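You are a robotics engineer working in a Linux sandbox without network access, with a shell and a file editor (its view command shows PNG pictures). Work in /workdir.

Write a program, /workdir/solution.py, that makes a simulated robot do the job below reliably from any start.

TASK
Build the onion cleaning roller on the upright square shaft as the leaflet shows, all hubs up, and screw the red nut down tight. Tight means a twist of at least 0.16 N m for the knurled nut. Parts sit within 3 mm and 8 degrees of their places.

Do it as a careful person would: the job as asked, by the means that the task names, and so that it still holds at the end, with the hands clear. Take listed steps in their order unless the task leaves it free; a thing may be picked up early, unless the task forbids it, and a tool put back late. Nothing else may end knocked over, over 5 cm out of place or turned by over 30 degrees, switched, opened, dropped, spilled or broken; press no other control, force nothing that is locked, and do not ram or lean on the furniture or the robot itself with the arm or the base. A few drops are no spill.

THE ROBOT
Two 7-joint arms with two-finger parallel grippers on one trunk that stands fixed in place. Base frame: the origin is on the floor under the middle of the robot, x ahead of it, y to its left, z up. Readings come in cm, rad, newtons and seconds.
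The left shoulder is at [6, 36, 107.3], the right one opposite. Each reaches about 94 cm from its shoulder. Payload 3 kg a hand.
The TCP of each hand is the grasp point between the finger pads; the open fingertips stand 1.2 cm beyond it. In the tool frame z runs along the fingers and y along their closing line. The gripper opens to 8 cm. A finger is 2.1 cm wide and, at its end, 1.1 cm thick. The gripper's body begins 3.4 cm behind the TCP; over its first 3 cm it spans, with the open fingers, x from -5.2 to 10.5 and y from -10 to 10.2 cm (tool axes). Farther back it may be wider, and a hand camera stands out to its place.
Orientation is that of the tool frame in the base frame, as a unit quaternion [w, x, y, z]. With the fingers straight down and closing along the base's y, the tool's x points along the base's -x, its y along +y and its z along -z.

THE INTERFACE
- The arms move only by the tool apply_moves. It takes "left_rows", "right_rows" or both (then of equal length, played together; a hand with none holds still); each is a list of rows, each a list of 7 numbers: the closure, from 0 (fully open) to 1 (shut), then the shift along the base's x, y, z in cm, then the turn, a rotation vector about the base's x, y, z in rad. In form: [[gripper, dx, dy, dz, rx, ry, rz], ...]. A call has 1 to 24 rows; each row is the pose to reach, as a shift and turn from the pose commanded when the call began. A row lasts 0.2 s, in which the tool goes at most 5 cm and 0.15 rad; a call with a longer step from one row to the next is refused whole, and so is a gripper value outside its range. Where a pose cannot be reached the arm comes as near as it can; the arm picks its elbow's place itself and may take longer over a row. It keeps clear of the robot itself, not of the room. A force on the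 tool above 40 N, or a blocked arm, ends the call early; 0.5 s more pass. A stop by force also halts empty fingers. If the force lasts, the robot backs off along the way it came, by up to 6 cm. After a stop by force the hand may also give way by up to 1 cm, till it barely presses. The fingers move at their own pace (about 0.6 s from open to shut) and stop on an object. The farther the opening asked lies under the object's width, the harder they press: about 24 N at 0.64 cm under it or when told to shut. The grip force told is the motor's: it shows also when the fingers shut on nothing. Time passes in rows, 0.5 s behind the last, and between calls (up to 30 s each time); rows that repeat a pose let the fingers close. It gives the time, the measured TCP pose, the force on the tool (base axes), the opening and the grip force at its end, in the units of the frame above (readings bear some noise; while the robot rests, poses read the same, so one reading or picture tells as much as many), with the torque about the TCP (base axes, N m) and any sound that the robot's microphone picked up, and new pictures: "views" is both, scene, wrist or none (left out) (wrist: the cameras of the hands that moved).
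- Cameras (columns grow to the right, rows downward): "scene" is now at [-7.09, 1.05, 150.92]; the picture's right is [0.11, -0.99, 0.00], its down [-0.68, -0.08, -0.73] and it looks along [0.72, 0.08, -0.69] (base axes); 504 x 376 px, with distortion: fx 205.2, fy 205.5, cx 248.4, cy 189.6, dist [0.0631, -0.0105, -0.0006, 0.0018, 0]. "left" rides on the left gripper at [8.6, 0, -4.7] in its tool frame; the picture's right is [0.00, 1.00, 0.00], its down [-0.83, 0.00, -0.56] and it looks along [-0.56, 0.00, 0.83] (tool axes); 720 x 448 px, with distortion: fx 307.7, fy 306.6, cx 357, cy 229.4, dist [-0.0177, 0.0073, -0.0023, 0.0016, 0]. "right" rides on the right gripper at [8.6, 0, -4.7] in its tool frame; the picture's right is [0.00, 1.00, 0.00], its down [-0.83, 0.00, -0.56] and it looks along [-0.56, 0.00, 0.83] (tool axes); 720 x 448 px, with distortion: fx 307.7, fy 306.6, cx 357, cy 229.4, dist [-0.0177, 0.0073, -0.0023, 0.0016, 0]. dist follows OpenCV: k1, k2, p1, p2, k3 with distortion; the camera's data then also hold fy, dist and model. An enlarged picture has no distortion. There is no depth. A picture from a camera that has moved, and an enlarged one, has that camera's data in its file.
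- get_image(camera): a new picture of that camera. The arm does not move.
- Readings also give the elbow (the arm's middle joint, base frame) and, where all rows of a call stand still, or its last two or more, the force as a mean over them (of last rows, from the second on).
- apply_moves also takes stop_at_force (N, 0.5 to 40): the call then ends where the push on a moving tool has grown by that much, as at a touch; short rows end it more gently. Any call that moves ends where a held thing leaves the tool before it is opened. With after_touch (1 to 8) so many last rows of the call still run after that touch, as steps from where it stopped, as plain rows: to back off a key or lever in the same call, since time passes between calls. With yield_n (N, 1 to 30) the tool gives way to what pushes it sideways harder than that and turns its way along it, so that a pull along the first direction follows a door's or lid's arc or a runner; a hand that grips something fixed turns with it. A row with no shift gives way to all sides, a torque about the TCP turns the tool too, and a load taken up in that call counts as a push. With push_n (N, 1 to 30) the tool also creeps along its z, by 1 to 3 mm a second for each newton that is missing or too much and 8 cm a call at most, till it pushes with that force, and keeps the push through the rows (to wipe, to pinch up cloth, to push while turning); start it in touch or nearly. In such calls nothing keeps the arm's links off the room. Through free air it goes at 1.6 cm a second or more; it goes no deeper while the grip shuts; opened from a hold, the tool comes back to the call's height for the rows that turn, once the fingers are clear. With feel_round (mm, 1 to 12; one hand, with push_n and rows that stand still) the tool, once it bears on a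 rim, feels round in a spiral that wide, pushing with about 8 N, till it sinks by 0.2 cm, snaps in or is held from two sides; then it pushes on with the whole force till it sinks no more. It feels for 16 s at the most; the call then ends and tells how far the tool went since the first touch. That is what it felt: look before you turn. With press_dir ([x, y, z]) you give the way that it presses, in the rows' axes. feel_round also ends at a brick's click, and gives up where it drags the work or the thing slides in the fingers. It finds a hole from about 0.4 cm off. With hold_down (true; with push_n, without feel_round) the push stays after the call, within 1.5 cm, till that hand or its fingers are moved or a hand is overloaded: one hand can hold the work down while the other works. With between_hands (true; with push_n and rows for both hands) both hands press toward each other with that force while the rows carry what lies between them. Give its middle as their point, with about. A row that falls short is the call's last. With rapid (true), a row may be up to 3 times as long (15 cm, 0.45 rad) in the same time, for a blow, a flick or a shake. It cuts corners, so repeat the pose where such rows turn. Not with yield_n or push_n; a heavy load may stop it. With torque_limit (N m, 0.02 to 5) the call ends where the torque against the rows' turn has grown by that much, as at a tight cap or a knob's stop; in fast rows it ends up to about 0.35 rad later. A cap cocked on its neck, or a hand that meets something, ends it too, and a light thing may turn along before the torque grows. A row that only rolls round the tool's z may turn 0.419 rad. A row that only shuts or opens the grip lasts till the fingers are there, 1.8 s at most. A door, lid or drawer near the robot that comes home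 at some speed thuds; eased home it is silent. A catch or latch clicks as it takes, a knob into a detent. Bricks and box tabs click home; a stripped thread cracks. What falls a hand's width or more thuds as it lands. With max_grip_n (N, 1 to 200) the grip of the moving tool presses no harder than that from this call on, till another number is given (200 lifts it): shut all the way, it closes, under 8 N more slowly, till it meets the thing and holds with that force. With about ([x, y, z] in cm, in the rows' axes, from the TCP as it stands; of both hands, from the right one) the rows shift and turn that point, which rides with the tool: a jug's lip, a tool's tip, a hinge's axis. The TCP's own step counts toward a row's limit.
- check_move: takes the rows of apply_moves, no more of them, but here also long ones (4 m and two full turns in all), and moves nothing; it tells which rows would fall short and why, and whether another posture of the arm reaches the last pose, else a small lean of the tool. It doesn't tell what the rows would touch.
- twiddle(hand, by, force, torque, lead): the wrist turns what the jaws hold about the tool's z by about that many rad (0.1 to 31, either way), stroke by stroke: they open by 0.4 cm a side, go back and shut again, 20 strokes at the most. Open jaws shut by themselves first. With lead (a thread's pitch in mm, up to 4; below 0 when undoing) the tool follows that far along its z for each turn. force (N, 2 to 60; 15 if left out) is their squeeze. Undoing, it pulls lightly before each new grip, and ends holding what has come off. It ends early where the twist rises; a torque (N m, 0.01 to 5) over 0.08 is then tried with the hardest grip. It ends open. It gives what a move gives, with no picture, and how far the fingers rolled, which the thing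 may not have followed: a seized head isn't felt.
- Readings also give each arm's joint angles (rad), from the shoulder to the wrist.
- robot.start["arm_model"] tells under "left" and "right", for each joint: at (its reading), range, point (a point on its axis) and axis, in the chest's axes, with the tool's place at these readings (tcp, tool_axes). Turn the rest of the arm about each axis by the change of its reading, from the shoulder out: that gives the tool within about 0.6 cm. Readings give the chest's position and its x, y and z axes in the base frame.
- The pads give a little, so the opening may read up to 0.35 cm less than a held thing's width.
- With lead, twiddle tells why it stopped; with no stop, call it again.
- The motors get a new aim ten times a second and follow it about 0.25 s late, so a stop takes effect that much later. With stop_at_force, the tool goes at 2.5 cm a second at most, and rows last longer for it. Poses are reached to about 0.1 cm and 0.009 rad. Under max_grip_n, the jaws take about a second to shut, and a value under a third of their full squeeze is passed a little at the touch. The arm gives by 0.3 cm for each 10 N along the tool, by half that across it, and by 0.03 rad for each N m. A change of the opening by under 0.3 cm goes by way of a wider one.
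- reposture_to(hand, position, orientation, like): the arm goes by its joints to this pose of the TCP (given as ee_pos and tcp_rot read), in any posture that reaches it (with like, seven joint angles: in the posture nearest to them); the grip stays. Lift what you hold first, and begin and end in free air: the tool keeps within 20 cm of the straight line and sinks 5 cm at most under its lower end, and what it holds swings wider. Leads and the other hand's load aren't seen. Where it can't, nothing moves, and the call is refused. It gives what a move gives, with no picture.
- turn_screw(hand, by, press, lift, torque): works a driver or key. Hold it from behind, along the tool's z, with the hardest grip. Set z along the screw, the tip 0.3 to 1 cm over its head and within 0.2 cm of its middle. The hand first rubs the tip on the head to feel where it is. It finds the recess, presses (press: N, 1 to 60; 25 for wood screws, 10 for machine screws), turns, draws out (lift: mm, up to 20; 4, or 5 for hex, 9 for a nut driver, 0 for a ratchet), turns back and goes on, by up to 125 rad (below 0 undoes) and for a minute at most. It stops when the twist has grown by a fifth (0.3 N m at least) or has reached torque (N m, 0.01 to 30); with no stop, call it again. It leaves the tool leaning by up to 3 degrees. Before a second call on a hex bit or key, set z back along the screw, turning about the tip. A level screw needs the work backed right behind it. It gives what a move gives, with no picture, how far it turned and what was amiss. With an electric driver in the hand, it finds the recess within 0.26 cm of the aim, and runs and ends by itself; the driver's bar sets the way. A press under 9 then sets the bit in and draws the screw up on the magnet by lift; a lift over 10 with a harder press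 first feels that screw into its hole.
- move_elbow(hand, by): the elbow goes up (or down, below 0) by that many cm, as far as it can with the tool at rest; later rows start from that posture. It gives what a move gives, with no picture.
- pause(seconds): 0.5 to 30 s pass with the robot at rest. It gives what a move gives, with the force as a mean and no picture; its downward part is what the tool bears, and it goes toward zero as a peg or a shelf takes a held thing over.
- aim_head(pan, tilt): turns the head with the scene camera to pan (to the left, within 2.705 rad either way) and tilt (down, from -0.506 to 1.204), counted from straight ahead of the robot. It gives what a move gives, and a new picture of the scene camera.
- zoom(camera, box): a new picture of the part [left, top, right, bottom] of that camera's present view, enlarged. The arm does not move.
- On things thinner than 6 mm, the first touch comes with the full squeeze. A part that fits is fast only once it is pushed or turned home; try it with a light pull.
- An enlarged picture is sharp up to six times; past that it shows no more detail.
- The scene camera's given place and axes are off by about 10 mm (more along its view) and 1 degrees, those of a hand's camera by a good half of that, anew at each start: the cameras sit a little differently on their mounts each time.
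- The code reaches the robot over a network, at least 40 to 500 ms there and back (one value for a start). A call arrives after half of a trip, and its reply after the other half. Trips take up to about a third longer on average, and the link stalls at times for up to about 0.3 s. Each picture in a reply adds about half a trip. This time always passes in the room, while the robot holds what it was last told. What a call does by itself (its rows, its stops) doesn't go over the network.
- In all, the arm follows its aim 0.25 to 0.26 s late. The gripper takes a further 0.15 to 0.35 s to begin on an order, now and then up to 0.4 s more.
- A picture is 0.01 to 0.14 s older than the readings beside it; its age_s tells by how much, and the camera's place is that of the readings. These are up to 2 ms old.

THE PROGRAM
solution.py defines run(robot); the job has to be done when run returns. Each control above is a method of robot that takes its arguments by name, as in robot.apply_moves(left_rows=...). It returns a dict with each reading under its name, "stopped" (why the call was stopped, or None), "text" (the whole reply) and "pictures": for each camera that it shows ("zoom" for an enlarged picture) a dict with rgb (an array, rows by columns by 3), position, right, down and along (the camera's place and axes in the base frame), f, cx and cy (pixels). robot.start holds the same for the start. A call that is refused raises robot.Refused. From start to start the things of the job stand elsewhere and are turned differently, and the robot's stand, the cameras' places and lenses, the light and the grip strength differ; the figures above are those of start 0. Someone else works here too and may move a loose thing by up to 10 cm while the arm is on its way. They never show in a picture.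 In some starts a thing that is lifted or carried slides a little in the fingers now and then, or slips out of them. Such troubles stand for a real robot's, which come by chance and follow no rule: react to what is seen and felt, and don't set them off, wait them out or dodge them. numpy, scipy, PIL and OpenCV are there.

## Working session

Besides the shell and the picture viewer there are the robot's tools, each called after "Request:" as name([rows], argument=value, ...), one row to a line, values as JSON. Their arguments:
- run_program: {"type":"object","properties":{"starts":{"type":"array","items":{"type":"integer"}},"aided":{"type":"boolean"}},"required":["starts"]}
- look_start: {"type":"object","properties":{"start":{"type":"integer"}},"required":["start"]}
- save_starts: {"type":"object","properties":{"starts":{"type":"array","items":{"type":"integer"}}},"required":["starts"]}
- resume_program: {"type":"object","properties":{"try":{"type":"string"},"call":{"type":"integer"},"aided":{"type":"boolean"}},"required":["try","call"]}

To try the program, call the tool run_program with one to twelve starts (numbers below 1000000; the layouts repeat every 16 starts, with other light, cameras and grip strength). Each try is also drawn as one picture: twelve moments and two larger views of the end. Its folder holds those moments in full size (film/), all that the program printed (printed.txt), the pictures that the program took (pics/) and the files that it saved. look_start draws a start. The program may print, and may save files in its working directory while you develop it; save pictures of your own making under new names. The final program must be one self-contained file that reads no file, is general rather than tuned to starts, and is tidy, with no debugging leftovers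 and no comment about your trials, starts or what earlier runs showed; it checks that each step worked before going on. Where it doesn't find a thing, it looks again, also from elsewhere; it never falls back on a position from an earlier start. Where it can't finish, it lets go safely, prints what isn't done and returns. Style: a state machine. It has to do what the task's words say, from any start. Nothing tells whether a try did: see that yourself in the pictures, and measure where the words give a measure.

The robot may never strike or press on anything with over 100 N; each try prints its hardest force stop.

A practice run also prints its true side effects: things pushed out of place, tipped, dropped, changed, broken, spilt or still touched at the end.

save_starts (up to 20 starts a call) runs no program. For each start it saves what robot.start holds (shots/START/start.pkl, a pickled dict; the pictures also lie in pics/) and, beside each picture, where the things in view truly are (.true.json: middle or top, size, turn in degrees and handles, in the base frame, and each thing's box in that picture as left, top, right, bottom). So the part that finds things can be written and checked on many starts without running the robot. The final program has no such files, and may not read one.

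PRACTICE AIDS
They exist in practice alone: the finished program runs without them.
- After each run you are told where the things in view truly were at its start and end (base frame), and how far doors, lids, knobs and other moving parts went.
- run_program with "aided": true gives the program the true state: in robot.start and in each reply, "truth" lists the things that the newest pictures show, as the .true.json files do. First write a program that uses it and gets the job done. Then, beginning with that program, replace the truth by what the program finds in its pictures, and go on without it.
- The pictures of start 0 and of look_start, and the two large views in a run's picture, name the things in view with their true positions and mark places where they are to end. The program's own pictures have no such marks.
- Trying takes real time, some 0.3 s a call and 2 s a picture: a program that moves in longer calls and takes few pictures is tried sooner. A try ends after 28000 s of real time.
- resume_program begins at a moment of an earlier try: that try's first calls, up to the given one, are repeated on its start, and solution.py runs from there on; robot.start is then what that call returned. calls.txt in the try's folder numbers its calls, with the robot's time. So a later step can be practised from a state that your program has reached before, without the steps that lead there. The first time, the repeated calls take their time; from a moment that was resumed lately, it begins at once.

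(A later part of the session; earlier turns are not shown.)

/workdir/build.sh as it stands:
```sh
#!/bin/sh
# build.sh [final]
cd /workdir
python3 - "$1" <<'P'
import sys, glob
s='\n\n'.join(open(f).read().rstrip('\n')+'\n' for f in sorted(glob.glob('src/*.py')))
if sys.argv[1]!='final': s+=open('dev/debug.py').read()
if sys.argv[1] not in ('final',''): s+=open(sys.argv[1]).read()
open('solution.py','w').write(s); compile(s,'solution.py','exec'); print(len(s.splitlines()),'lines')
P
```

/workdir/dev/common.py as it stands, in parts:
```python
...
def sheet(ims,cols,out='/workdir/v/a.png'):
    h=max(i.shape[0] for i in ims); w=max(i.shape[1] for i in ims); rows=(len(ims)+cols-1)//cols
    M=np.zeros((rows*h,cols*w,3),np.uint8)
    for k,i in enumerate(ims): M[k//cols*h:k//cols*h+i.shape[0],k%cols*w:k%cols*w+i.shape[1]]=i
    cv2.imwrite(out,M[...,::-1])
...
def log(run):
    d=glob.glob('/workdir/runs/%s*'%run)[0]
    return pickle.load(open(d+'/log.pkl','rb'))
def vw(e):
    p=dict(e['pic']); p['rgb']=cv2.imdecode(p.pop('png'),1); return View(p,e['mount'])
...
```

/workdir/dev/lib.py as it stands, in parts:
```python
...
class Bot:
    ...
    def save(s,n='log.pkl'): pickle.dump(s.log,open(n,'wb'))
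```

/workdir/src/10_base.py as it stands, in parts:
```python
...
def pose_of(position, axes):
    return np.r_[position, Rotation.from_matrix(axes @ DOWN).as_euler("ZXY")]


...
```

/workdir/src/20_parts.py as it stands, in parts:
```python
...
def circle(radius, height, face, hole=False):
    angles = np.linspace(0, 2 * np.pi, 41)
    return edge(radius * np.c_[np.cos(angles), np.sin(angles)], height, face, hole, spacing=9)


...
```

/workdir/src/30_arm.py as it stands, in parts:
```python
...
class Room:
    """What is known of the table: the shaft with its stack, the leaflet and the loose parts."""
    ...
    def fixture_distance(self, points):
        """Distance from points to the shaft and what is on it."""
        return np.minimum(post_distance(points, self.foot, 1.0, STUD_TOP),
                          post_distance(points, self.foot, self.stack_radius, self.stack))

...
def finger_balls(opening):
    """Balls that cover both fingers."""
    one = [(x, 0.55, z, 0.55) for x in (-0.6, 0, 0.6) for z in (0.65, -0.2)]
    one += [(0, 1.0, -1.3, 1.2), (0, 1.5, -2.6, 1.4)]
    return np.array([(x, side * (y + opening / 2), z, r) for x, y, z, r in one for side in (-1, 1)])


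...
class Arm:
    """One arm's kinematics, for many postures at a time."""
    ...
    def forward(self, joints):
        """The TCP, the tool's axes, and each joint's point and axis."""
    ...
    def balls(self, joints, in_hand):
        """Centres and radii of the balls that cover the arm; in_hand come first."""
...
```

```bash
cd /workdir; grep -v "plan " runs/020_start62/log.txt | cut -c1-260 | head -70
```

```text
   0    0.0 FIND_SHAFT 0 ball bearing
   0    0.0   find_plate [ 64.  -17.5  74. ] 4.4
   0    0.0   find_board [ 65.5  -37.    73.     4.63] 11.9
   1   19.5    move left 12 {} [54.99, 36.23, 115.39] e [-0.02  0.23 -0.01  0.    0.    0.  ] F [0.0, -0.5, 0.3] w 8.0 q [ 0.29 -0.23 -0.27  2.1  -0.07  1.26  0.05]  
   2   20.8    reposture_to {'hand': 'left', 'position': [55.0, 36.114999999999995, 115.39500000000001], 'orientation': [0.0, 0.0, 1.0, 0.0], 'like': [0.0, -0.2, 0.0, 2.1, 0.0, 1.3, 0.0]} None t: 20.8
   3   22.6    move left 6 {} [44.13, 36.0, 115.32] e [ 0.12  0.   -0.08  0.    0.    0.  ] F [0.1, -0.5, -0.3] w 8.0 q [ 0.01 -0.56 -0.01  2.4  -0.01  1.3   0.01]  
   4   25.5    move right 10 {} [59.89, -17.98, 108.45] e [-0.13  0.14 -0.06 -0.01 -0.2   0.05] F [0.1, 0.2, -0.6] w 8.01 q [ 0.18  0.15  0.17  1.81 -0.07  1.35 -0.34]  
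   5   25.5   screws 4
   5   25.5   calibrate (array([-0.  , -0.  ,  0.  , -0.16, -0.02, -0.01]), array([ 69.03, -14.42,  76.15]), -0.016029528479190494, 0.030209391010709297) 0.2
   6   29.2    move right 10 {} [73.0, -13.8, 109.84] e [-0.1  -0.03  0.09  0.08  0.17  0.02] F [0.3, 0.0, 0.5] w 8.01 q [ 0.29  0.37  0.16  1.59 -0.65  1.06 -0.57]  
   7   29.2   screws 0
   8   32.4    move right 7 {} [72.69, -9.17, 110.27] e [ 0.01  0.02 -0.06 -0.19 -0.   -0.08] F [-0.9, 0.6, 0.2] w 8.01 q [ 0.19  0.38  0.28  1.57 -0.43  0.96 -1.01]  
   9   32.4   screws 0
  10   35.4    move right 6 {} [74.66, -19.02, 113.45] e [ 0.03  0.02  0.02 -0.05 -0.01 -0.12] F [-1.1, 0.1, 0.3] w 8.01 q [ 0.07  0.29  0.25  1.64 -0.4   0.91 -1.19]  
  11   35.4   screws 0
  12   38.8    move right 8 {} [56.19, -22.62, 110.56] e [ 0.08  0.1  -0.06 -0.02 -0.08 -0.19] F [0.8, 0.1, 0.3] w 8.01 q [ 0.07 -0.05  0.29  2.03 -0.28  1.28 -1.47]  
  13   38.8   screws 0
  14   42.4    move right 10 {} [79.67, -18.18, 113.66] e [ 0.09 -0.04 -0.02  0.08  0.05  0.2 ] F [-0.3, -0.1, -0.6] w 8.01 q [ 0.13  0.52  0.22  1.27 -0.4   1.12 -1.07]  
  15   42.4   screws 0
  16   45.8    move right 8 {} [80.69, -9.79, 108.65] e [ 0.12 -0.    0.01 -0.03 -0.   -0.12] F [0.1, -0.2, 0.1] w 8.01 q [ 0.2   0.72  0.3   1.07 -0.45  1.18 -1.5 ]  
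  17   45.8   screws 3
  17   45.8   calibrate (array([ 2.79,  3.87,  0.26, -0.06, -0.03,  0.08]), array([ 67.4 , -11.98,  76.47]), -0.08137809929907212, 0.16509137536086804) 0.4
  18   52.1    move right 22 {} [58.59, -8.04, 110.16] e [ 0.01 -0.01 -0.02  0.04  0.18 -0.07] F [-1.1, -0.3, 0.3] w 8.01 q [ 0.17 -0.04  0.29  2.15  0.26  0.68  0.13]  
  19   52.1   screws 0
  20   58.3    move right 20 {} [63.03, -9.45, 111.55] e [-0.02 -0.08  0.07 -0.14  0.1  -0.01] F [0.7, -1.0, 0.0] w 8.01 q [ 0.3   0.62  0.36  1.06 -0.41  1.95 -1.86]  
  21   60.1    move right 6 {} [63.67, -9.6, 111.64] e [-0.05 -0.04 -0.02 -0.16 -0.04  0.11] F [-0.1, 0.1, 0.9] w 8.01 q [ 0.3   0.52  0.39  1.26 -0.58  1.79 -2.14]  
  22   60.1   screws 0
  23   65.6    move right 20 {} [56.48, -8.03, 114.26] e [-0.04 -0.02 -0.01  0.2  -0.23 -0.22] F [0.7, -0.1, -0.2] w 8.01 q [ 0.1  -0.07  0.27  2.06  0.65  1.02 -0.38]  
  24   67.8    move right 8 {} [54.65, -7.65, 114.88] e [-0.07 -0.03 -0.04  0.11 -0.13  0.04] F [0.1, 0.3, 0.0] w 8.01 q [ 0.08 -0.26  0.42  2.33  0.58  0.53  0.23]  
  25   67.8   screws 4
  25   67.8   calibrate (array([ 5.  ,  2.28,  0.7 , -0.08, -0.05,  0.21]), array([ 65.4 , -11.63,  75.78]), -0.227984676916875, 0.4051536207346431) 0.8
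  26   74.8    move right 22 {} [72.53, -24.75, 115.42] e [-0.03 -0.18  0.04  0.12 -0.19 -0.3 ] F [-0.2, -0.7, 0.5] w 8.01 q [-0.1   0.17  0.26  1.76  0.13  0.87 -1.98]  
  27   74.8   screws 3
  27   74.8   calibrate (array([ 3.18,  1.09,  0.99, -0.08, -0.03,  0.19]), array([ 66.08, -12.58,  74.26]), -0.19648388259029947, 2.787626144193003) 1.0
  28   79.4    move right 8 {} [69.71, -12.97, 104.07] e [-0.07  0.01 -0.23 -0.28 -0.12  0.14] F [-0.4, -0.3, 0.7] w 8.01 q [ 0.02  0.3   0.33  1.85  0.05  0.73 -1.96]  
  29   79.4   screws 3
  29   79.4   calibrate (array([ 2.01,  0.53,  2.48, -0.1 , -0.03,  0.12]), array([ 67.61, -13.9 ,  74.66]), -0.122761582995464, 3.1456572958110147) 1.2
  30   85.1    move right 13 {} [64.61, -13.82, 109.02] e [ 0.05 -0.03 -0.05  0.06 -0.09  0.27] F [-0.4, 0.4, -0.5] w 8.01 q [ 0.08  0.47  0.22  1.36  0.24  1.65 -0.97]  
  31   85.1   screws 0
  32   89.2    move right 11 {} [71.65, -13.02, 103.86] e [-0.07 -0.04  0.06  0.13  0.03  0.22] F [0.1, -0.1, -0.2] w 8.01 q [ 0.41  0.48  0.06  1.51 -0.56  1.2  -0.6 ]  
  33   89.2   screws 0
  34   93.3    move right 12 {} [67.45, -18.6, 104.09] e [-0.1   0.01 -0.01  0.16  0.05 -0.12] F [0.5, -0.3, -0.3] w 8.01 q [ 0.06  0.61  0.23  1.25  0.05  1.69 -1.36]  
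  35   93.3   screws 3
  35   93.3   calibrate (array([ 4.11,  0.14,  4.07, -0.06, -0.07,  0.1 ]), array([ 67.33, -13.68,  73.45]), -0.1461370794248987, 3.735255044523326) 1.2
  36   98.8    move right 12 {} [53.07, -32.87, 109.82] e [ 0.07 -0.11  0.01 -0.03  0.09 -0.05] F [0.7, 0.4, -0.5] w 8.01 q [-0.04 -0.32  0.15  2.38 -0.13  0.96 -2.29]  
  37   98.8   screws 0
  38  104.3    move right 22 {} [55.03, -36.04, 115.39] e [ 0.   -0.07 -0.03 -0.2   0.2   0.22] F [-0.7, 0.1, -0.1] w 8.01 q [-0.35 -0.23  0.32  2.1   0.07  1.27 -0.02]  
  39  105.7    reposture_to {'hand': 'right', 'position': [55.012499999999996, -36.005, 115.39875], 'orientation': [-0.0002503205350476517, 0.022496438160199285, 0.9997468606230024, -0.0002495679967691241], 'like': [0.0, -0.2, 0.0, 2.1, 0.0, 1.3, 0.0]} None t:
  40  107.5    move right 6 {} [43.96, -35.84, 115.52] e [-0.05  0.16  0.12  0.23 -0.12 -0.26] F [0.0, -0.6, 0.2] w 8.01 q [-0.01 -0.57  0.01  2.41  0.01  1.3   0.05]  
```

```bash
cd /workdir/dev; cat > t37.py <<'E'
from common import *
ims=[]
for e in log('020_start62'):
    if e['f']=='find_screws':
        v=vw(e); im=np.ascontiguousarray(v.picture['rgb']).copy()
        for a,p in e['out']: cv2.circle(im,tuple(int(x) for x in p),9,(255,0,0),1)
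        ims.append(im); print(e['n'],e['args'],[(round(a,2),p.round(1)) for a,p in e['out']])
        if len(ims)==2: break
sheet(ims,2)
E
python3 t37.py; cd ..; grep -A200 "TIGHTEN" runs/020_start47/log.txt | grep -v "plan " | cut -c1-330; grep -B12 -m1 "TIGHTEN" runs/020_start47/log.txt | cut -c1-330
```

```text
5 (array([ 64.  , -17.5 ,  74.25]),) [(np.float64(2.36), array([498.5, 215.3])), (np.float64(-2.35), array([350.4,  91.6])), (np.float64(-0.78), array([236. , 239.9])), (np.float64(0.86), array([388.3, 337.3]))]
7 (array([ 69.03, -14.42,  76.15]),) []
 366  963.4 TIGHTEN 15 knurled nut
 367  964.5    move left 1 {} [67.37, 13.97, 100.2] e [ 0.    0.01 -0.01  0.    0.    0.  ] F [-0.3, -0.2, 0.1] w 4.62 q [ 0.17  0.25  0.2   2.06 -0.87  0.53 -1.77]  
 368  967.1    move left 10 {} [67.52, 13.93, 102.09] e [ 0.02  0.01  0.04 -0.1  -0.13 -0.37] F [0.3, 0.5, 0.1] w 4.62 q [ 0.01  0.38  0.38  1.71 -0.16  1.07 -2.4 ]  
 369  969.1    move left 7 {'stop_at_force': 6} [67.41, 13.91, 99.99] e [-0.09 -0.01 -0.04 -0.13 -0.17 -0.38] F [-0.3, 0.9, -0.3] w 4.62 q [ 0.02  0.4   0.38  1.74 -0.17  1.03 -2.39]  
 370 1039.2    twiddle {'hand': 'left', 'by': 31, 'lead': 1.25, 'torque': 0.26} None t: 1039.2 | fingers rolled: 16.93 | strokes: 6
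 371 1105.1    twiddle {'hand': 'left', 'by': 31, 'lead': 1.25, 'torque': 0.26} None t: 1105.1 | fingers rolled: 15.708 | strokes: 6
 372 1175.3    twiddle {'hand': 'left', 'by': 31, 'lead': 1.25, 'torque': 0.26} None t: 1175.3 | fingers rolled: 15.708 | strokes: 6
 373 1247.0    twiddle {'hand': 'left', 'by': 31, 'lead': 1.25, 'torque': 0.26} None t: 1247.0 | fingers rolled: 15.708 | strokes: 6
 374 1317.9    twiddle {'hand': 'left', 'by': 31, 'lead': 1.25, 'torque': 0.26} None t: 1317.9 | fingers rolled: 15.708 | strokes: 6
 375 1388.7    twiddle {'hand': 'left', 'by': 31, 'lead': 1.25, 'torque': 0.26} None t: 1388.7 | fingers rolled: 15.708 | strokes: 6
 376 1390.3    move left 1 {} [67.53, 13.96, 99.59] e [0. 0. 0. 0. 0. 0.] F [0.1, 0.2, -0.3] w 4.64 q [-0.25  0.48  0.69  1.73 -0.35  1.06 -3.51]  
 376 1390.3 CHECK 15 knurled nut
 377 1391.9    move left 5 {} [67.37, 13.76, 105.4] e [-0.16 -0.2   0.01  0.    0.    0.  ] F [0.6, -0.1, -0.8] w 4.64 q [-0.26  0.42  0.72  1.66 -0.3   1.18 -3.53]  
 378 1391.9   fit knurled nut place [67.54 13.87 97.37] moved [ 0.03 -0.06 -0.32] turn [0. 0. 0.] score 0.68 1.0
 378 1391.9   colour 1.0
 378 1391.9 TIGHTEN 15 knurled nut
 379 1393.8    move left 1 {} [67.37, 13.76, 105.4] e [-0.16 -0.2   0.01  0.    0.    0.  ] F [-0.4, 0.2, 0.2] w 4.64 q [-0.26  0.42  0.72  1.66 -0.3   1.18 -3.53]  
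 380 1395.4    move left 5 {} [67.48, 13.95, 101.08] e [-0.1  -0.08  0.07  0.26  0.    0.  ] F [0.3, 0.8, 0.5] w 4.64 q [-0.25  0.46  0.7   1.71 -0.34  1.09 -3.51]  
 381 1397.4    move left 7 {'stop_at_force': 6} [67.62, 13.94, 98.97] e [ 0.03 -0.08 -0.03  0.31  0.    0.  ] F [-0.6, -0.3, 0.1] w 4.64 q [-0.24  0.49  0.69  1.73 -0.36  1.05 -3.5 ]  
 382 1458.1    twiddle {'hand': 'left', 'by': 31, 'lead': 1.25, 'torque': 0.26} None t: 1458.1 | fingers rolled: 12.566 | strokes: 5
 383 1518.1    twiddle {'hand': 'left', 'by': 31, 'lead': 1.25, 'torque': 0.26} None t: 1518.1 | fingers rolled: 12.566 | strokes: 5
 384 1579.5    twiddle {'hand': 'left', 'by': 31, 'lead': 1.25, 'torque': 0.26} None t: 1579.5 | fingers rolled: 12.566 | strokes: 5
 385 1651.2    twiddle {'hand': 'left', 'by': 31, 'lead': 1.25, 'torque': 0.26} None t: 1651.2 | fingers rolled: 15.708 | strokes: 6
 386 1723.1    twiddle {'hand': 'left', 'by': 31, 'lead': 1.25, 'torque': 0.26} None t: 1723.1 | fingers rolled: 15.708 | strokes: 6
 387 1794.7    twiddle {'hand': 'left', 'by': 31, 'lead': 1.25, 'torque': 0.26} None t: 1794.7 | fingers rolled: 15.708 | strokes: 6
 388 1796.0    move left 1 {} [67.39, 14.16, 99.25] e [0. 0. 0. 0. 0. 0.] F [-0.4, -0.1, 0.2] w 4.62 q [-0.28  0.47  0.7   1.76 -0.34  1.02 -3.51]  
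 388 1796.0 CHECK 15 knurled nut
 389 1797.6    move left 5 {} [67.23, 14.18, 105.31] e [-0.16  0.02 -0.08  0.    0.    0.  ] F [-0.4, 0.1, -0.6] w 4.62 q [-0.3   0.41  0.74  1.69 -0.28  1.14 -3.54]  
 390 1797.6   fit knurled nut place [67.53 13.87 97.36] moved [ 0.02 -0.06 -0.33] turn [0. 0. 0.] score 0.67 1.1
 390 1797.6   colour 1.0
 390 1797.6 TIGHTEN 15 knurled nut
 391 1799.7    move left 1 {} [67.23, 14.18, 105.31] e [-0.16  0.02 -0.08  0.    0.    0.  ] F [0.0, -0.1, -0.1] w 4.62 q [-0.3   0.41  0.74  1.69 -0.28  1.14 -3.54]  
 392 1801.3    move left 5 {} [67.46, 13.98, 101.0] e [-0.12  0.06 -0.05 -0.1   0.05  0.16] F [0.1, 0.5, 1.1] w 4.62 q [-0.27  0.47  0.71  1.71 -0.34  1.09 -3.51]  
 393 1803.0    move left 6 {'stop_at_force': 6} [67.6, 13.84, 99.07] e [ 0.01 -0.07  0.02 -0.12  0.06  0.19] F [0.3, 0.2, 1.1] w 4.62 q [-0.25  0.5   0.7   1.72 -0.36  1.05 -3.49]  
 394 1874.5    twiddle {'hand': 'left', 'by': 31, 'lead': 1.25, 'torque': 0.26} None t: 1874.5 | fingers rolled: 15.708 | strokes: 6
 395 1934.8    twiddle {'hand': 'left', 'by': 31, 'lead': 1.25, 'torque': 0.26} None t: 1934.8 | fingers rolled: 12.566 | strokes: 5
 396 2007.7    twiddle {'hand': 'left', 'by': 31, 'lead': 1.25, 'torque': 0.26} None t: 2007.7 | fingers rolled: 15.708 | strokes: 6
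 397 2078.7    twiddle {'hand': 'left', 'by': 31, 'lead': 1.25, 'torque': 0.26} None t: 2078.7 | fingers rolled: 15.708 | strokes: 6
 398 2149.4    twiddle {'hand': 'left', 'by': 31, 'lead': 1.25, 'torque': 0.26} None t: 2149.4 | fingers rolled: 15.708 | strokes: 6
 399 2215.5    twiddle {'hand': 'left', 'by': 31, 'lead': 1.25, 'torque': 0.26} the twist at the wrist rose to the torque asked for t: 2215.5 | fingers rolled: 10.228 | strokes: 6 | stopped: the twist at the wrist rose to the torque asked for
 400 2217.3    move left 1 {} [67.48, 13.98, 99.63] e [0. 0. 0. 0. 0. 0.] F [0.4, 0.2, -0.3] w 4.63 q [ 0.02  0.4   0.36  1.75 -0.16  1.   -1.35]  
 400 2217.3 CHECK 15 knurled nut
 401 2218.8    move left 5 {} [67.43, 13.88, 105.35] e [-0.05 -0.1  -0.04  0.    0.    0.  ] F [-0.4, 0.3, 0.2] w 4.63 q [ 0.02  0.35  0.37  1.68 -0.13  1.13 -1.36]  
 402 2218.8   fit knurled nut place [67.56 13.99 97.31] moved [ 0.06  0.06 -0.38] turn [0. 0. 0.] score 0.63 1.1
 402 2218.8   colour 1.0
 403 2224.1    move left 17 {} [55.03, 36.12, 116.41] e [ 0.    0.08  0.01 -0.12  0.11  0.06] F [-0.1, -0.9, -0.5] w 4.63 q [-0.18 -0.23  0.16  2.08  0.04  1.29 -0.02]  
 404 2225.9    move left 6 {} [44.14, 36.09, 116.09] e [ 0.12  0.07 -0.31 -0.14  0.14  0.07] F [0.2, -0.1, 0.0] w 4.63 q [-0.16 -0.57  0.12  2.39  0.07  1.32 -0.06]  
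 359  943.5    move left 7 {'stop_at_force': 6} [74.28, -17.75, 76.06] e [ 0.02  0.03 -0.05  0.15 -0.21  0.24] F [-0.2, 0.4, 0.0] w 4.54 q [ 0.51  1.43  0.33  0.78 -0.8   0.44 -2.52]  
 360  945.2    move left 1 {} [74.3, -17.74, 76.09] e [ 0.04  0.04 -0.02  0.15 -0.21  0.24] F [-0.1, -0.4, 0.3] w 3.08 q [ 0.51  1.43  0.33  0.78 -0.8   0.44 -2.52]  
 361  946.6    move left 4 {} [72.61, -16.82, 78.79] e [ 0.11  0.04 -0.21  0.02 -0.32 -0.14] F [0.0, -0.2, 0.4] w 3.08 q [ 0.47  1.23  0.28  1.06 -0.86  0.36 -2.4 ]  
 361  946.6 CARRY 15 knurled nut
 361  946.6    plan 8 / 19 (0.6, array([67.31, 13.86, 96.49, -2.84, -0.  ,  0.6 ]))
 362  951.6    move left 21 {} [67.34, 13.86, 102.94] e [ 0.07  0.06 -0.11  0.34  0.13  0.03] F [-0.3, 0.2, -0.5] w 3.08 q [ 0.17  0.21  0.22  2.05 -0.83  0.56 -1.82]  
 363  951.6   fit knurled nut place [ 67.65  13.87 101.12] moved [ 0.17 -0.01  0.54] turn [ 0.33 -1.08 -0.01] score 0.57 1.1
 363  951.6    plan 8 / 18 (0.6, array([67.18, 13.88, 96.21, -2.84, -0.  ,  0.58]))
 363  951.6 SET_NUT 15 knurled nut
 364  954.4    move left 4 {} [67.16, 13.96, 101.67] e [ 0.02  0.14 -0.1   0.19 -0.04  0.04] F [0.1, -0.1, 0.3] w 3.08 q [ 0.17  0.22  0.21  2.06 -0.83  0.55 -1.81]  
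 365  957.1    move left 20 {'stop_at_force': 3} [67.17, 13.81, 100.9] e [ 0.03 -0.01  0.    0.19 -0.04  0.04] F [-0.3, 0.6, -0.6] w 3.08 q [ 0.17  0.23  0.21  2.06 -0.85  0.54 -1.79] stopped in row 10 (left hand): the force on the tool changed by as much as was asked; the commanded pose now lies on the row's line, as far along 
 366  963.4    move left 5 {'push_n': 6, 'press_dir': [0, 0, -1], 'feel_round': 4} [67.37, 13.96, 100.21] e [0. 0. 0. 0. 0. 0.] F [-0.2, -0.4, 1.5] w 3.03 q [ 0.17  0.25  0.2   2.06 -0.87  0.53 -1.78] stopped in row 5 (left hand): it sank and bears again, or is held from two sides; the commanded pose is now the measured one 
 366  963.4 TIGHTEN 15 knurled nut
```

View /workdir/v/a.png

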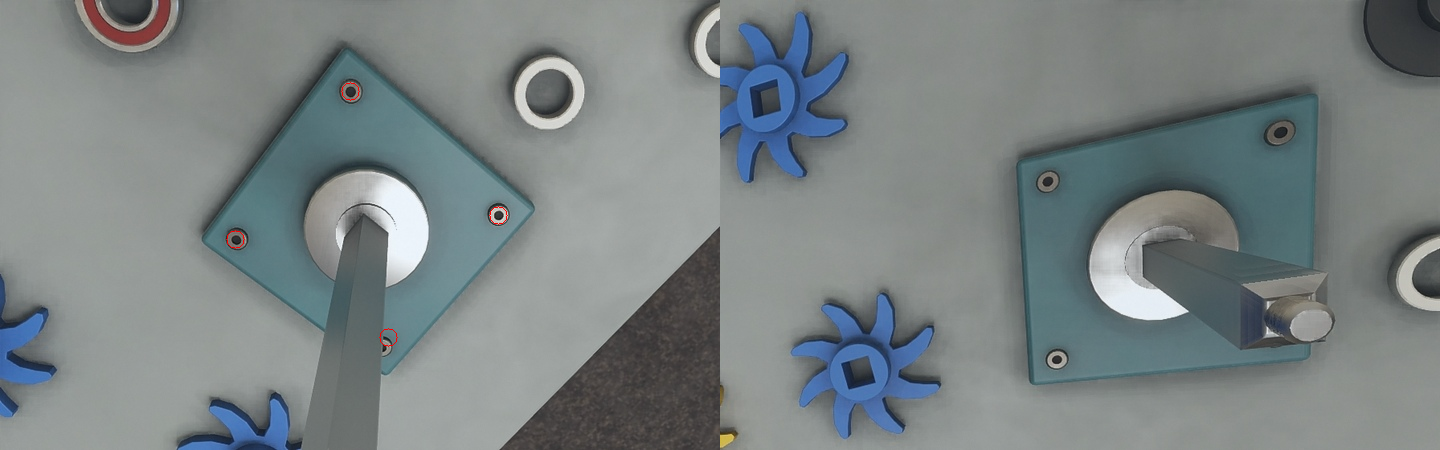

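```bash
cd /workdir/dev; cat > t38.py <<'E'
from common import *
for e in log('020_start47'):
    if e['step']==15 and e['truth']:
        print(e['n'],e['f'],[{k:v for k,v in t.items() if k!='box'} for t in e['truth'] if t['name']=='knurled nut'])
E
python3 t38.py; cat resume.py; cd ..; grep -h -A1 "torque asked" runs/0{18,19,20}*/log.txt | grep move | cut -c1-200; grep -B3 -A40 "^ 124 " runs/020_start40/log.txt | grep -v "plan " | cut -c1-250 | head -50
```

```text
357 find_parts [{'name': 'knurled nut', 'centre': [74.4, -17.7, 74.8], 'size': [3.2, 3.2, 1.6], 'yaw': 86.0, 'tilt': 0, 'foot_top_z': [74.0, 75.6]}]
357 fit_part [{'name': 'knurled nut', 'centre': [74.4, -17.7, 74.8], 'size': [3.2, 3.2, 1.6], 'yaw': 86.0, 'tilt': 0, 'foot_top_z': [74.0, 75.6]}]
363 fit_part [{'name': 'knurled nut', 'centre': [67.4, 13.9, 101.7], 'size': [3.2, 3.2, 1.6], 'yaw': 130.0, 'tilt': 0, 'foot_top_z': [100.9, 102.5]}]
378 fit_part [{'name': 'knurled nut', 'centre': [67.5, 14.0, 98.2], 'size': [3.2, 3.2, 1.6], 'yaw': 125.0, 'tilt': 0, 'foot_top_z': [97.4, 99.0]}]
390 fit_part [{'name': 'knurled nut', 'centre': [67.5, 14.0, 98.2], 'size': [3.2, 3.2, 1.6], 'yaw': 125.0, 'tilt': 0, 'foot_top_z': [97.4, 99.0]}]
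402 fit_part [{'name': 'knurled nut', 'centre': [67.5, 14.0, 98.2], 'size': [3.2, 3.2, 1.6], 'yaw': 125.0, 'tilt': 0, 'foot_top_z': [97.4, 99.0]}]
# resume.py RUN CALL [extra.py]  -> builds solution.py that goes on from that checkpoint
import sys, glob, pickle, base64, zlib, os, re, numpy as np
run,n=sys.argv[1],int(sys.argv[2]); d=glob.glob('/workdir/runs/%s*'%run)[0]
s=int(re.search(r'start(\d+)',d).group(1))
ck=pickle.load(open(d+'/ck.pkl','rb'))[n]
st=pickle.load(open(d+'/first.pkl','rb'))
blob=base64.b64encode(zlib.compress(pickle.dumps((ck,st)))).decode()
code='''
import base64, zlib
_ck, _st = _pk.loads(zlib.decompress(base64.b64decode("%s"))); _ck = _pk.loads(_ck)
_init = Job.__init__; _jrun = Job.run
def _i(self, robot):
    robot.start = {**_st, **{k: v for k, v in robot.start.items() if k not in ('pictures', 'arm_model')}}
    for p in _st['pictures'].values(): p['rgb'] = np.zeros(p['shape'], 'u1')
    _init(self, robot); _N[0] = %d
    for h, d in zip(self.hands, _ck['hands']): h.__dict__.update(d); h.read(robot.start)
    self.hand = self.hands[HANDS.index(_ck['hand'])]; self.step = _ck['step']; self.held = _ck['held']; self.__dict__.update(_ck['extra'])
    self.room = Room(None, None); self.room.__dict__.update(_ck['room'])
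    self.room.parts = [Part({k.name: k for k in KINDS}[k], p, s) for k, p, s in _ck['parts']]
Job.__init__ = _i
Job.run = lambda self: _jrun(self, State[_ck['state'].upper()])
'''%(blob,n)
if len(sys.argv)>3: code+=open(sys.argv[3]).read()
open('/tmp/extra.py','w').write(code); os.system('/workdir/build.sh /tmp/extra.py'); print(os.path.basename(d),pickle.loads(ck)['state'],pickle.loads(ck)['step'])
 295  857.5    move right 1 {} [67.49, 3.98, 99.11] e [0.   0.   0.01 0.   0.   0.  ] F [-0.3, 0.5, -0.4] w 4.65 q [ 0.39  0.69  0.27  1.29 -0.19  1.2  -0.52]  
 294 1020.4    move right 1 {} [67.5, 3.97, 99.04] e [0. 0. 0. 0. 0. 0.] F [-1.0, 0.6, -0.5] w 4.61 q [ 0.37  0.68  0.29  1.3  -0.2   1.19 -0.65]  
 303  922.6    move right 1 {} [67.49, 4.04, 99.37] e [-0.01  0.01  0.    0.    0.    0.  ] F [-0.5, -0.3, 0.0] w 4.57 q [ 0.34  0.69  0.34  1.3  -0.23  1.19 -0.9 ]  
 312 1013.3    move right 1 {} [67.53, 4.02, 99.14] e [0.   0.01 0.   0.   0.   0.  ] F [0.2, 0.6, 1.0] w 4.65 q [ 0.47  0.67  0.14  1.31 -0.1   1.17  0.24]  
 289  878.2    move right 1 {} [67.52, 4.04, 99.06] e [0. 0. 0. 0. 0. 0.] F [0.0, -1.3, -1.2] w 4.66 q [ 0.48  0.67  0.14  1.3  -0.11  1.18  0.26]  
 292  896.3    move right 1 {} [67.5, 4.02, 99.05] e [0. 0. 0. 0. 0. 0.] F [0.9, 0.6, 0.7] w 4.62 q [ 0.52  0.66  0.08  1.32 -0.05  1.16  0.66]  
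 305  888.0    move right 1 {} [67.5, 3.98, 98.99] e [0. 0. 0. 0. 0. 0.] F [0.3, 0.5, 0.6] w 4.56 q [ 0.44  0.68  0.19  1.3  -0.13  1.18 -0.04]  
 322  965.9    move right 1 {} [67.5, 3.99, 99.16] e [ 0.    0.    0.    0.05 -0.11 -0.  ] F [-0.8, 0.4, -1.0] w 4.64 q [ 0.42  0.68  0.21  1.3  -0.14  1.19 -0.17]  
 286  866.8    move right 1 {} [67.45, 3.87, 99.17] e [ 0.01  0.    0.01  0.    0.   -0.09] F [0.4, -0.7, -0.1] w 4.6 q [ 0.37  0.67  0.29  1.33 -0.19  1.16 -0.58]  
 307  890.3    move right 1 {} [67.51, 4.11, 99.24] e [0. 0. 0. 0. 0. 0.] F [-0.6, -0.1, 1.1] w 4.53 q [ 0.35  0.69  0.32  1.29 -0.22  1.2  -0.81]  
 311  942.6    move right 1 {} [67.51, 3.95, 99.05] e [0. 0. 0. 0. 0. 0.] F [-0.1, 0.2, -1.2] w 4.7 q [ 0.33  0.68  0.35  1.32 -0.23  1.17 -0.93]  
 289  916.0    move right 1 {} [67.51, 4.04, 99.14] e [0. 0. 0. 0. 0. 0.] F [0.6, -0.4, -0.1] w 4.63 q [ 0.46  0.67  0.16  1.3  -0.11  1.18  0.16]  
 349 1373.9    move right 1 {} [63.99, -17.48, 99.64] e [ 0.   -0.01  0.    0.    0.    0.  ] F [-0.4, 0.1, -0.4] w 4.65 q [-0.04  0.27  0.38  1.93 -0.13  0.96 -2.06]  
 297  915.5    move right 1 {} [67.48, 3.96, 99.26] e [0. 0. 0. 0. 0. 0.] F [0.1, -0.3, -0.4] w 4.65 q [ 0.42  0.69  0.22  1.27 -0.15  1.22 -0.22]  
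 335 1081.5    move right 1 {} [67.5, 3.97, 99.08] e [ 0.    0.   -0.01  0.    0.    0.  ] F [0.4, -0.2, 0.1] w 4.63 q [ 0.31  0.69  0.38  1.32 -0.29  1.18 -1.23]  
 323  907.1    move right 1 {} [67.48, 4.05, 99.02] e [0. 0. 0. 0. 0. 0.] F [0.2, -0.4, -0.5] w 4.64 q [ 0.45  0.68  0.19  1.29 -0.13  1.19 -0.02]  
 295  853.6    move right 1 {} [67.5, 3.99, 99.17] e [ 0.    0.   -0.01  0.    0.    0.  ] F [-0.1, 0.7, -0.7] w 4.54 q [ 0.43  0.68  0.21  1.28 -0.14  1.2  -0.16]  
 293  880.5    move right 1 {} [67.49, 4.03, 99.06] e [ 0.    0.   -0.01  0.    0.    0.  ] F [-0.8, 1.1, -0.4] w 4.56 q [ 0.33  0.69  0.35  1.3  -0.24  1.19 -0.96]  
 303  882.9    move right 1 {} [67.56, 4.02, 99.02] e [0. 0. 0. 0. 0. 0.] F [0.2, 0.3, -0.4] w 6.02 q [ 0.51  0.68  0.1   1.28 -0.07  1.2   0.49]  
 400 2217.3    move left 1 {} [67.48, 13.98, 99.63] e [0. 0. 0. 0. 0. 0.] F [0.4, 0.2, -0.3] w 4.63 q [ 0.02  0.4   0.36  1.75 -0.16  1.   -1.35]  
 356 1079.2    move left 1 {} [67.5, 14.01, 99.07] e [0. 0. 0. 0. 0. 0.] F [-0.1, 0.6, -0.3] w 4.65 q [ 0.06  0.41  0.32  1.75 -0.15  1.01 -1.23]  
 347 1188.0    move right 1 {} [63.98, -17.51, 99.3] e [0. 0. 0. 0. 0. 0.] F [0.7, 0.5, 0.5] w 4.65 q [ 0.16  0.26  0.16  1.95 -0.05  0.93 -0.04]  
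 123  319.2    move right 4 {} [59.77, -12.51, 78.9] e [ 0.   -0.11  0.08 -0.23  0.03  0.02] F [-0.7, -0.7, 0.1] w 2.9 q [ 0.25  0.58  0.15  2.06 -0.19  0.51  0.12]  
 123  319.2 CARRY 5 white spacer
 124  323.3    move right 18 {} [67.32, 3.97, 102.3] e [0. 0. 0. 0. 0. 0.] F [0.2, -0.3, -0.6] w 0.0 q [ 0.37  0.66  0.3   1.26 -0.19  1.25 -0.14] stopped in row 17 (right hand): the held thing left the tool; the commanded pose is now the measured on
 124  323.3 CARRY 5 white spacer
 125  324.7    move right 1 {} [67.33, 3.97, 102.35] e [0.01 0.   0.05 0.   0.   0.  ] F [-0.2, 1.5, -0.8] w 4.44 q [ 0.37  0.66  0.3   1.26 -0.19  1.25 -0.14]  
 125  324.7 CHECK 5 white spacer
 126  326.1    move right 4 {} [67.33, 3.91, 105.3] e [ 0.01 -0.06 -0.   -0.11 -0.05  0.  ] F [1.0, 0.5, 0.4] w 4.44 q [ 0.38  0.65  0.3   1.21 -0.19  1.32 -0.15]  
 127  326.1   fit white spacer place [67.5   3.95 83.08] moved [-0.05 -0.06 -0.65] turn [0. 0. 0.] score 0.29 0.8
 127  326.1   colour 0.0
 128  326.1   fit white spacer place [67.13  4.35 96.17] moved [-0.42  0.34 -0.86] turn [-6.68 -8.59  0.  ] score 0.26 0.8
 128  326.1 SURVEY 5 white spacer
 129  332.4    move right 17 {} [73.57, -12.76, 107.32] e [-0.01  0.1   0.1   0.01 -0.17  0.27] F [0.3, 0.8, 0.5] w 8.0 q [ 0.3   0.56  0.24  1.35 -0.74  1.37 -1.3 ]  
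 130  332.4   parts [('ball', 68.8, -17.4, 1.01), ('knurled', 80.5, -26.8, 1.0), ('drive', 90.6, -25.9, 1.0), ('white', 63.2, -6.7, 0.91), ('white', 61.2, -20.8, 0.91), ('white', 59.7, -27.6, 0.91), ('white', 73.3, -24.4, 0.91), ('end', 80.1, -17.5, 
 131  338.7    move right 22 {} [55.0, -36.08, 116.38] e [-0.02 -0.06  0.09  0.13  0.03  0.09] F [-0.3, -0.4, 0.1] w 8.0 q [-0.03 -0.22  0.03  2.08  0.01  1.28 -0.02]  
 132  340.5    move right 6 {} [44.14, -35.95, 116.26] e [ 0.11  0.05 -0.02  0.18  0.03  0.22] F [0.4, 0.3, -0.1] w 8.0 q [-0.03 -0.56  0.02  2.38  0.02  1.32 -0.03]  
 133  345.2    move left 19 {} [75.83, 29.54, 107.04] e [ 0.1  -0.09 -0.27  0.36  0.09 -0.16] F [-0.1, 0.3, 0.1] w 8.0 q [-0.1   0.53  0.05  1.38  0.58  1.34  1.31]  
 134  345.2   parts [('yellow', 94.2, 30.9, 0.96), ('blue', 75.6, 30.9, 0.91), ('blue', 76.9, 19.6, 0.9)] 1.0
 135  349.1    move left 9 {} [75.76, 8.54, 107.24] e [ 0.05 -0.09 -0.1  -0.08  0.14 -0.08] F [-0.1, 0.4, -0.5] w 8.0 q [0.15 0.59 0.13 1.31 0.56 1.16 1.58]  
 136  349.1   parts [('ball', 68.8, -17.3, 1.19), ('blue', 76.9, 19.4, 0.94), ('white', 61.2, -20.7, 0.92), ('white', 63.2, -6.7, 0.91), ('end', 80.1, -17.5, 0.91), ('blue', 75.5, 30.1, 0.7)] 1.1
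 136  349.1   find_board [86.75  2.75 74.03  6.23] 1.0
 136  349.1 APPROACH 5 white spacer
 137  356.6    move left 19 {} [55.05, 36.02, 116.5] e [ 0.09 -0.05 -0.03  0.11  0.12  0.09] F [0.7, -0.4, -0.3] w 8.0 q [-0.02 -0.22  0.02  2.07  0.    1.29  0.03]  
 138  358.4    move left 6 {} [43.94, 36.02, 116.46] e [-0.01 -0.05 -0.06  0.12  0.14  0.21] F [-0.8, 0.3, -0.4] w 8.0 q [-0.02 -0.57  0.01  2.38  0.01  1.33  0.02]  
 139  363.1    move right 20 {} [63.05, -6.76, 82.52] e [-0.1  -0.01  0.22 -0.16  0.1  -0.13] F [-0.4, 1.6, 0.5] w 4.38 q [ 0.27  0.63  0.22  1.85 -0.21  0.68  0.14]  
 140  363.1   parts [('white', 63.0, -6.8, 0.92)] 0.2
 140  363.1   fit white spacer place [63.11 -6.7  73.93] moved [0.11 0.15 0.  ] turn [0. 0. 0.] score 0.77 0.9
 140  363.1 GRIP 5 white spacer
 141  366.2    move right 5 {} [63.08, -6.78, 77.76] e [-0.03 -0.08  0.09 -0.18  0.12 -0.16] F [-0.2, -0.2, 0.1] w 4.38 q [ 0.28  0.73  0.19  1.82 -0.23  0.61  0.16]  
 142  368.2    move right 8 {'stop_at_force': 6} [63.04, -6.65, 76.13] e [-0.07  0.04  0.    0.23 -0.14  0.42] F [-2.2, -0.9, 1.3] w 4.38 q [ 0.29  0.77  0.19  1.81 -0.24  0.58  0.15] stopped in row 7 (right hand): the force on the tool changed by as
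 143  369.0    move right 1 {} [63.05, -6.64, 76.15] e [-0.06  0.05  0.02  0.23 -0.14  0.42] F [-2.5, -1.6, 0.7] w 4.38 q [ 0.29  0.77  0.19  1.81 -0.24  0.58  0.15]  
 144  370.7    move right 5 {} [63.13, -6.68, 82.25] e [-0.01  0.04 -0.07  0.09 -0.05  0.38] F [-1.1, -0.6, 0.6] w 4.38 q [ 0.27  0.64  0.22  1.84 -0.21  0.68  0.14]  
 144  370.7 APPROACH 5 white spacer
 145  370.7   parts [('white', 62.9, -6.8, 0.92)] 0.2
 145  370.7   fit white spacer place [63.07 -6.69 73.93] moved [0.14 0.09 0.  ] turn [0. 0. 0.] score 0.77 0.9
 145  370.7 GRIP 5 white spacer
 146  374.5    move right 5 {} [62.97, -6.7, 77.6] e [-0.13  0.02 -0.15  0.09 -0.05  0.38] F [-0.1, -0.4, 0.1] w 4.38 q [ 0.29  0.73  0.19  1.83 -0.23  0.6   0.15]  
 147  376.6    move right 7 {'stop_at_force': 6} [62.99, -6.73, 75.73] e [-0.13 -0.01 -0.    0.67 -0.51  0.61] F [-0.6, -0.4, -0.8] w 4.38 q [ 0.29  0.77  0.18  1.82 -0.23  0.56  0.15] stopped in row 7 (right hand): the force on the tool changed by a
```

```bash
cd /workdir; grep -A60 "^ 139 " runs/020_start40/log.txt | grep "plan\|stop_at" | cut -c1-200 | head -14; ls runs/020_start40 runs/020_start40/film runs/020_start40/pics | head -40
```

```text
 140  363.1    plan 14 / 19 (0.35, array([67.55,  4.01, 95.73,  0.46,  0.  ,  0.  ]))
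 142  368.2    move right 8 {'stop_at_force': 6} [63.04, -6.65, 76.13] e [-0.07  0.04  0.    0.23 -0.14  0.42] F [-2.2, -0.9, 1.3] w 4.38 q [ 0.29  0.77  0.19  1.81 -0.24  0.58  0.15] stopped in row 7
 144  370.7    plan 14 / 19 (0.35, array([67.55,  4.01, 95.73,  0.46,  0.  ,  0.  ]))
 145  370.7    plan 14 / 19 (0.35, array([67.55,  4.01, 95.73,  0.46,  0.  ,  0.  ]))
 147  376.6    move right 7 {'stop_at_force': 6} [62.99, -6.73, 75.73] e [-0.13 -0.01 -0.    0.67 -0.51  0.61] F [-0.6, -0.4, -0.8] w 4.38 q [ 0.29  0.77  0.18  1.82 -0.23  0.56  0.15] stopped in row 
 149  379.0    plan 14 / 19 (0.35, array([67.55,  4.01, 95.73,  0.47,  0.  ,  0.  ]))
 151  381.4    plan 14 / 19 (0.35, array([67.55,  4.01, 95.73,  0.47,  0.  ,  0.  ]))
 153  386.5    move right 8 {'stop_at_force': 6} [63.09, -6.58, 76.11] e [-0.18  0.09 -0.    0.88 -0.69  0.95] F [-1.6, -1.5, 0.3] w 4.38 q [ 0.29  0.77  0.19  1.82 -0.23  0.56  0.15] stopped in row 7
 155  389.0    plan 14 / 19 (0.35, array([67.55,  4.01, 95.73,  0.47,  0.  ,  0.  ]))
 156  389.0    plan 14 / 19 (0.35, array([67.55,  4.01, 95.73,  0.47,  0.  ,  0.  ]))
 158  395.1    move right 8 {'stop_at_force': 6} [63.12, -6.75, 76.21] e [-0.12 -0.03  0.    1.03 -0.58  0.79] F [-1.4, -0.8, 0.9] w 4.38 q [ 0.29  0.76  0.18  1.82 -0.22  0.57  0.14] stopped in row 7
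 160  397.6    plan 14 / 19 (0.35, array([67.55,  4.01, 95.73,  0.46,  0.  ,  0.  ]))
 162  400.3    plan 14 / 19 (0.35, array([67.55,  4.01, 95.73,  0.46,  0.  ,  0.  ]))
 164  405.4    move right 7 {'stop_at_force': 6} [63.18, -6.74, 76.29] e [-0.1  -0.02  0.    1.04 -0.79  0.9 ] F [-1.4, -1.7, 1.3] w 4.38 q [ 0.3   0.76  0.18  1.81 -0.23  0.58  0.15] stopped in row 6
runs/020_start40:
calls.txt
ck.pkl
film
film.png
first.pkl
log.pkl
log.txt
pics
printed.txt
solution.py

runs/020_start40/film:
00_0s.png
01_33s.png
02_64s.png
03_87s.png
04_116s.png
05_140s.png
06_181s.png
07_217s.png
08_259s.png
09_307s.png
10_385s.png
11_438s.png

runs/020_start40/pics:
000_left.json
000_left.png
000_right.json
000_right.png
000_scene.json
000_scene.png
005_zoom.json
005_zoom.png
008_zoom.json
008_zoom.png
011_zoom.json
011_zoom.png
013_zoom.json
```

View /workdir/runs/020_start40/film.png

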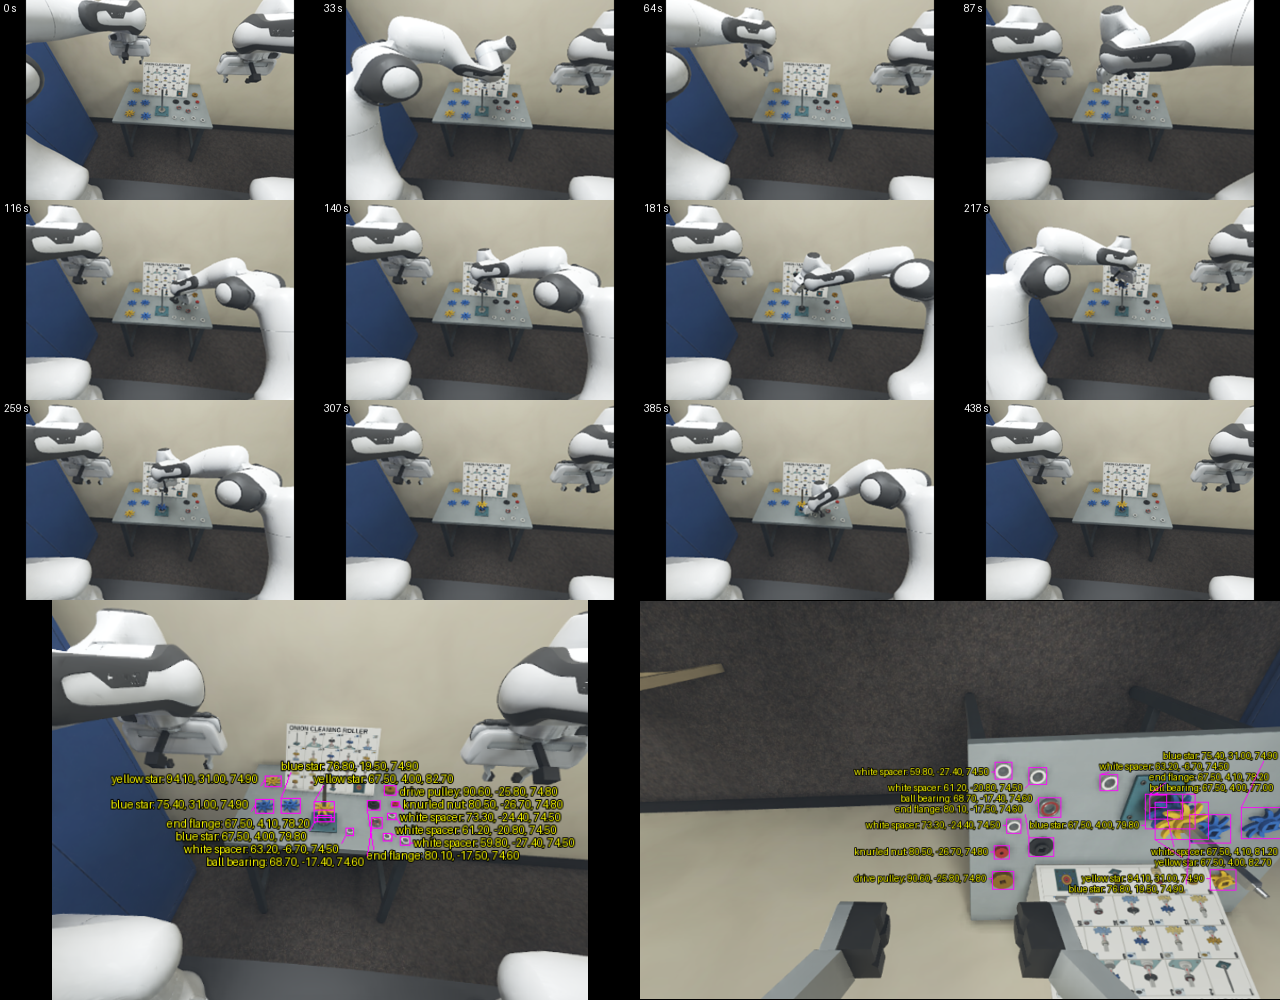

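```bash
cd /workdir/dev; cat > t39.py <<'E'
from common import *
st=pickle.load(open('/workdir/runs/020_start40/first.pkl','rb'))
arm=Arm(st,'right'); J=np.array([[0.29,0.77,0.19,1.81,-0.24,0.58,0.15]])
tcp,tool,pts,axes=arm.forward(J); print(tcp,pose_of(tcp[0],tool[0]))
room=Room(np.array([67.5,4,74.]),np.array([86.75,2.75,74,6.23])); room.yaw=0; room.stack=9.6; room.stack_radius=4.1
c,r=arm.balls(J,finger_balls(4.4)); d=room.fixture_distance(c[0])-r
for i in np.argsort(d)[:6]: print(i,(c[0,i]-tcp[0])@tool[0],r[i],d[i])
print('shaft in tool',(np.array([67.5,4,82.2])-tcp[0])@tool[0])
E
python3 t39.py; cd ..; grep "^ *14[12] " runs/020_start40/calls.txt | cut -c1-900; python3 -c "
from PIL import Image
i=Image.open('runs/020_start40/film/10_385s.png'); print(i.size); w,h=i.size; i.crop((w*0.38,h*0.35,w*0.75,h*0.72)).resize((930,700),Image.LANCZOS).save('v/a.png')"
```

```text
[[63.07 -6.51 76.07]] [63.07 -6.51 76.07  0.48  0.   -0.  ]
45 [-4.   1.  -4.8] 1.9 1.9058080521130507
46 [-4.  1. -7.] 1.9 1.9126262586969038
40 [-0.   8.3 -5.2] 2.2 2.5502196245086433
37 [-0.    6.22 -5.2 ] 2.2 2.5564897590052693
41 [-0.   8.3 -7.8] 2.2 2.5677675928823795
38 [ 0.    6.22 -7.8 ] 2.2 2.5745006495159446
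shaft in tool [-8.8   7.29 -6.09]
141 366.2 s apply_moves
142 368.2 s apply_moves
(640, 400)
```

View /workdir/v/a.png

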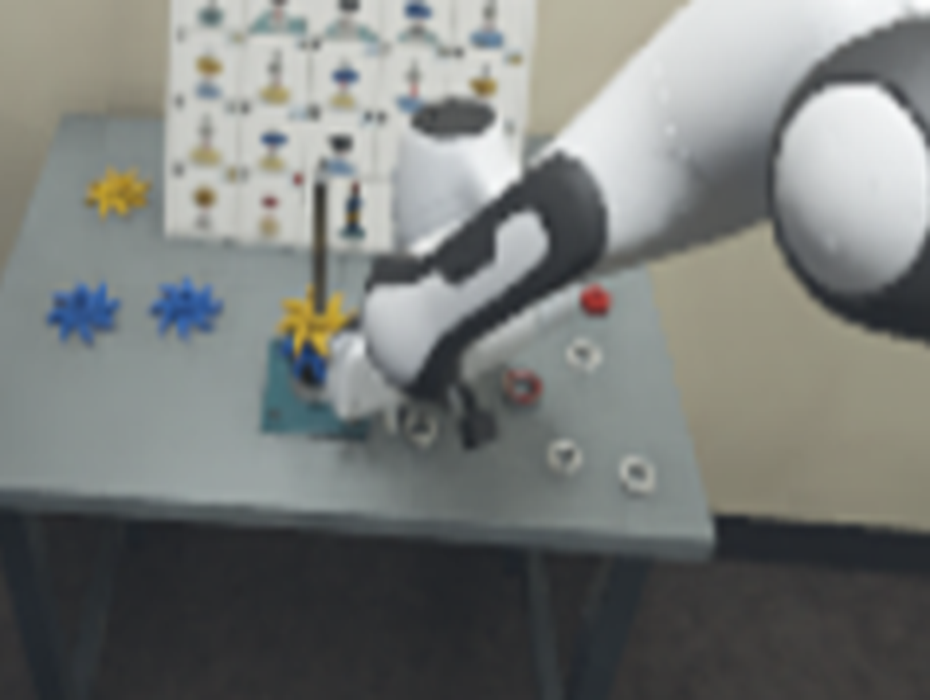

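```bash
cd /workdir; cat > solution.py <<'E'
import numpy as np
from scipy.spatial.transform import Rotation
np.set_printoptions(precision=2,suppress=True)
def run(robot):
    def show(tag):
        r=robot.pause(seconds=1.0)
        w,x,y,z=r['right_tcp_rot']; R=Rotation.from_quat([x,y,z,w]).as_matrix()
        F=np.array(r['right_wrist_force'])@R; T=np.array(r['right_wrist_torque'])@R*100
        p=np.cross(F,T)/max(F@F,1e-6); u=F/np.linalg.norm(F)
        print(tag,r['right_ee_pos'],'F',F,'T',T,'line',p,u)
    def mv(dx,dy,dz,n=4,rz=0,**k):
        r=robot.apply_moves(right_rows=[[0.45,dx*s,dy*s,dz*s,0,0,rz*s] for s in np.linspace(0,1,n+1)[1:]]+([] if k else [[0.45,dx,dy,dz,0,0,rz]]*3),**k); return r
    show('start')
    mv(0,0,-1.2); show('a')
    for i in range(4): mv(0,0,-0.25,2); show('b')
    mv(0,0,8,6)
    for i in range(3):
        mv(0.4,0.2,0); r=mv(0,0,-8,20,stop_at_force=5); print(r['stopped'] and 1, r['right_ee_pos']); mv(0,0,-0.15,2); show('c')
        mv(0,0,83-r['right_ee_pos'][2]+0.15,6)
E
```

```text
(no output)
```

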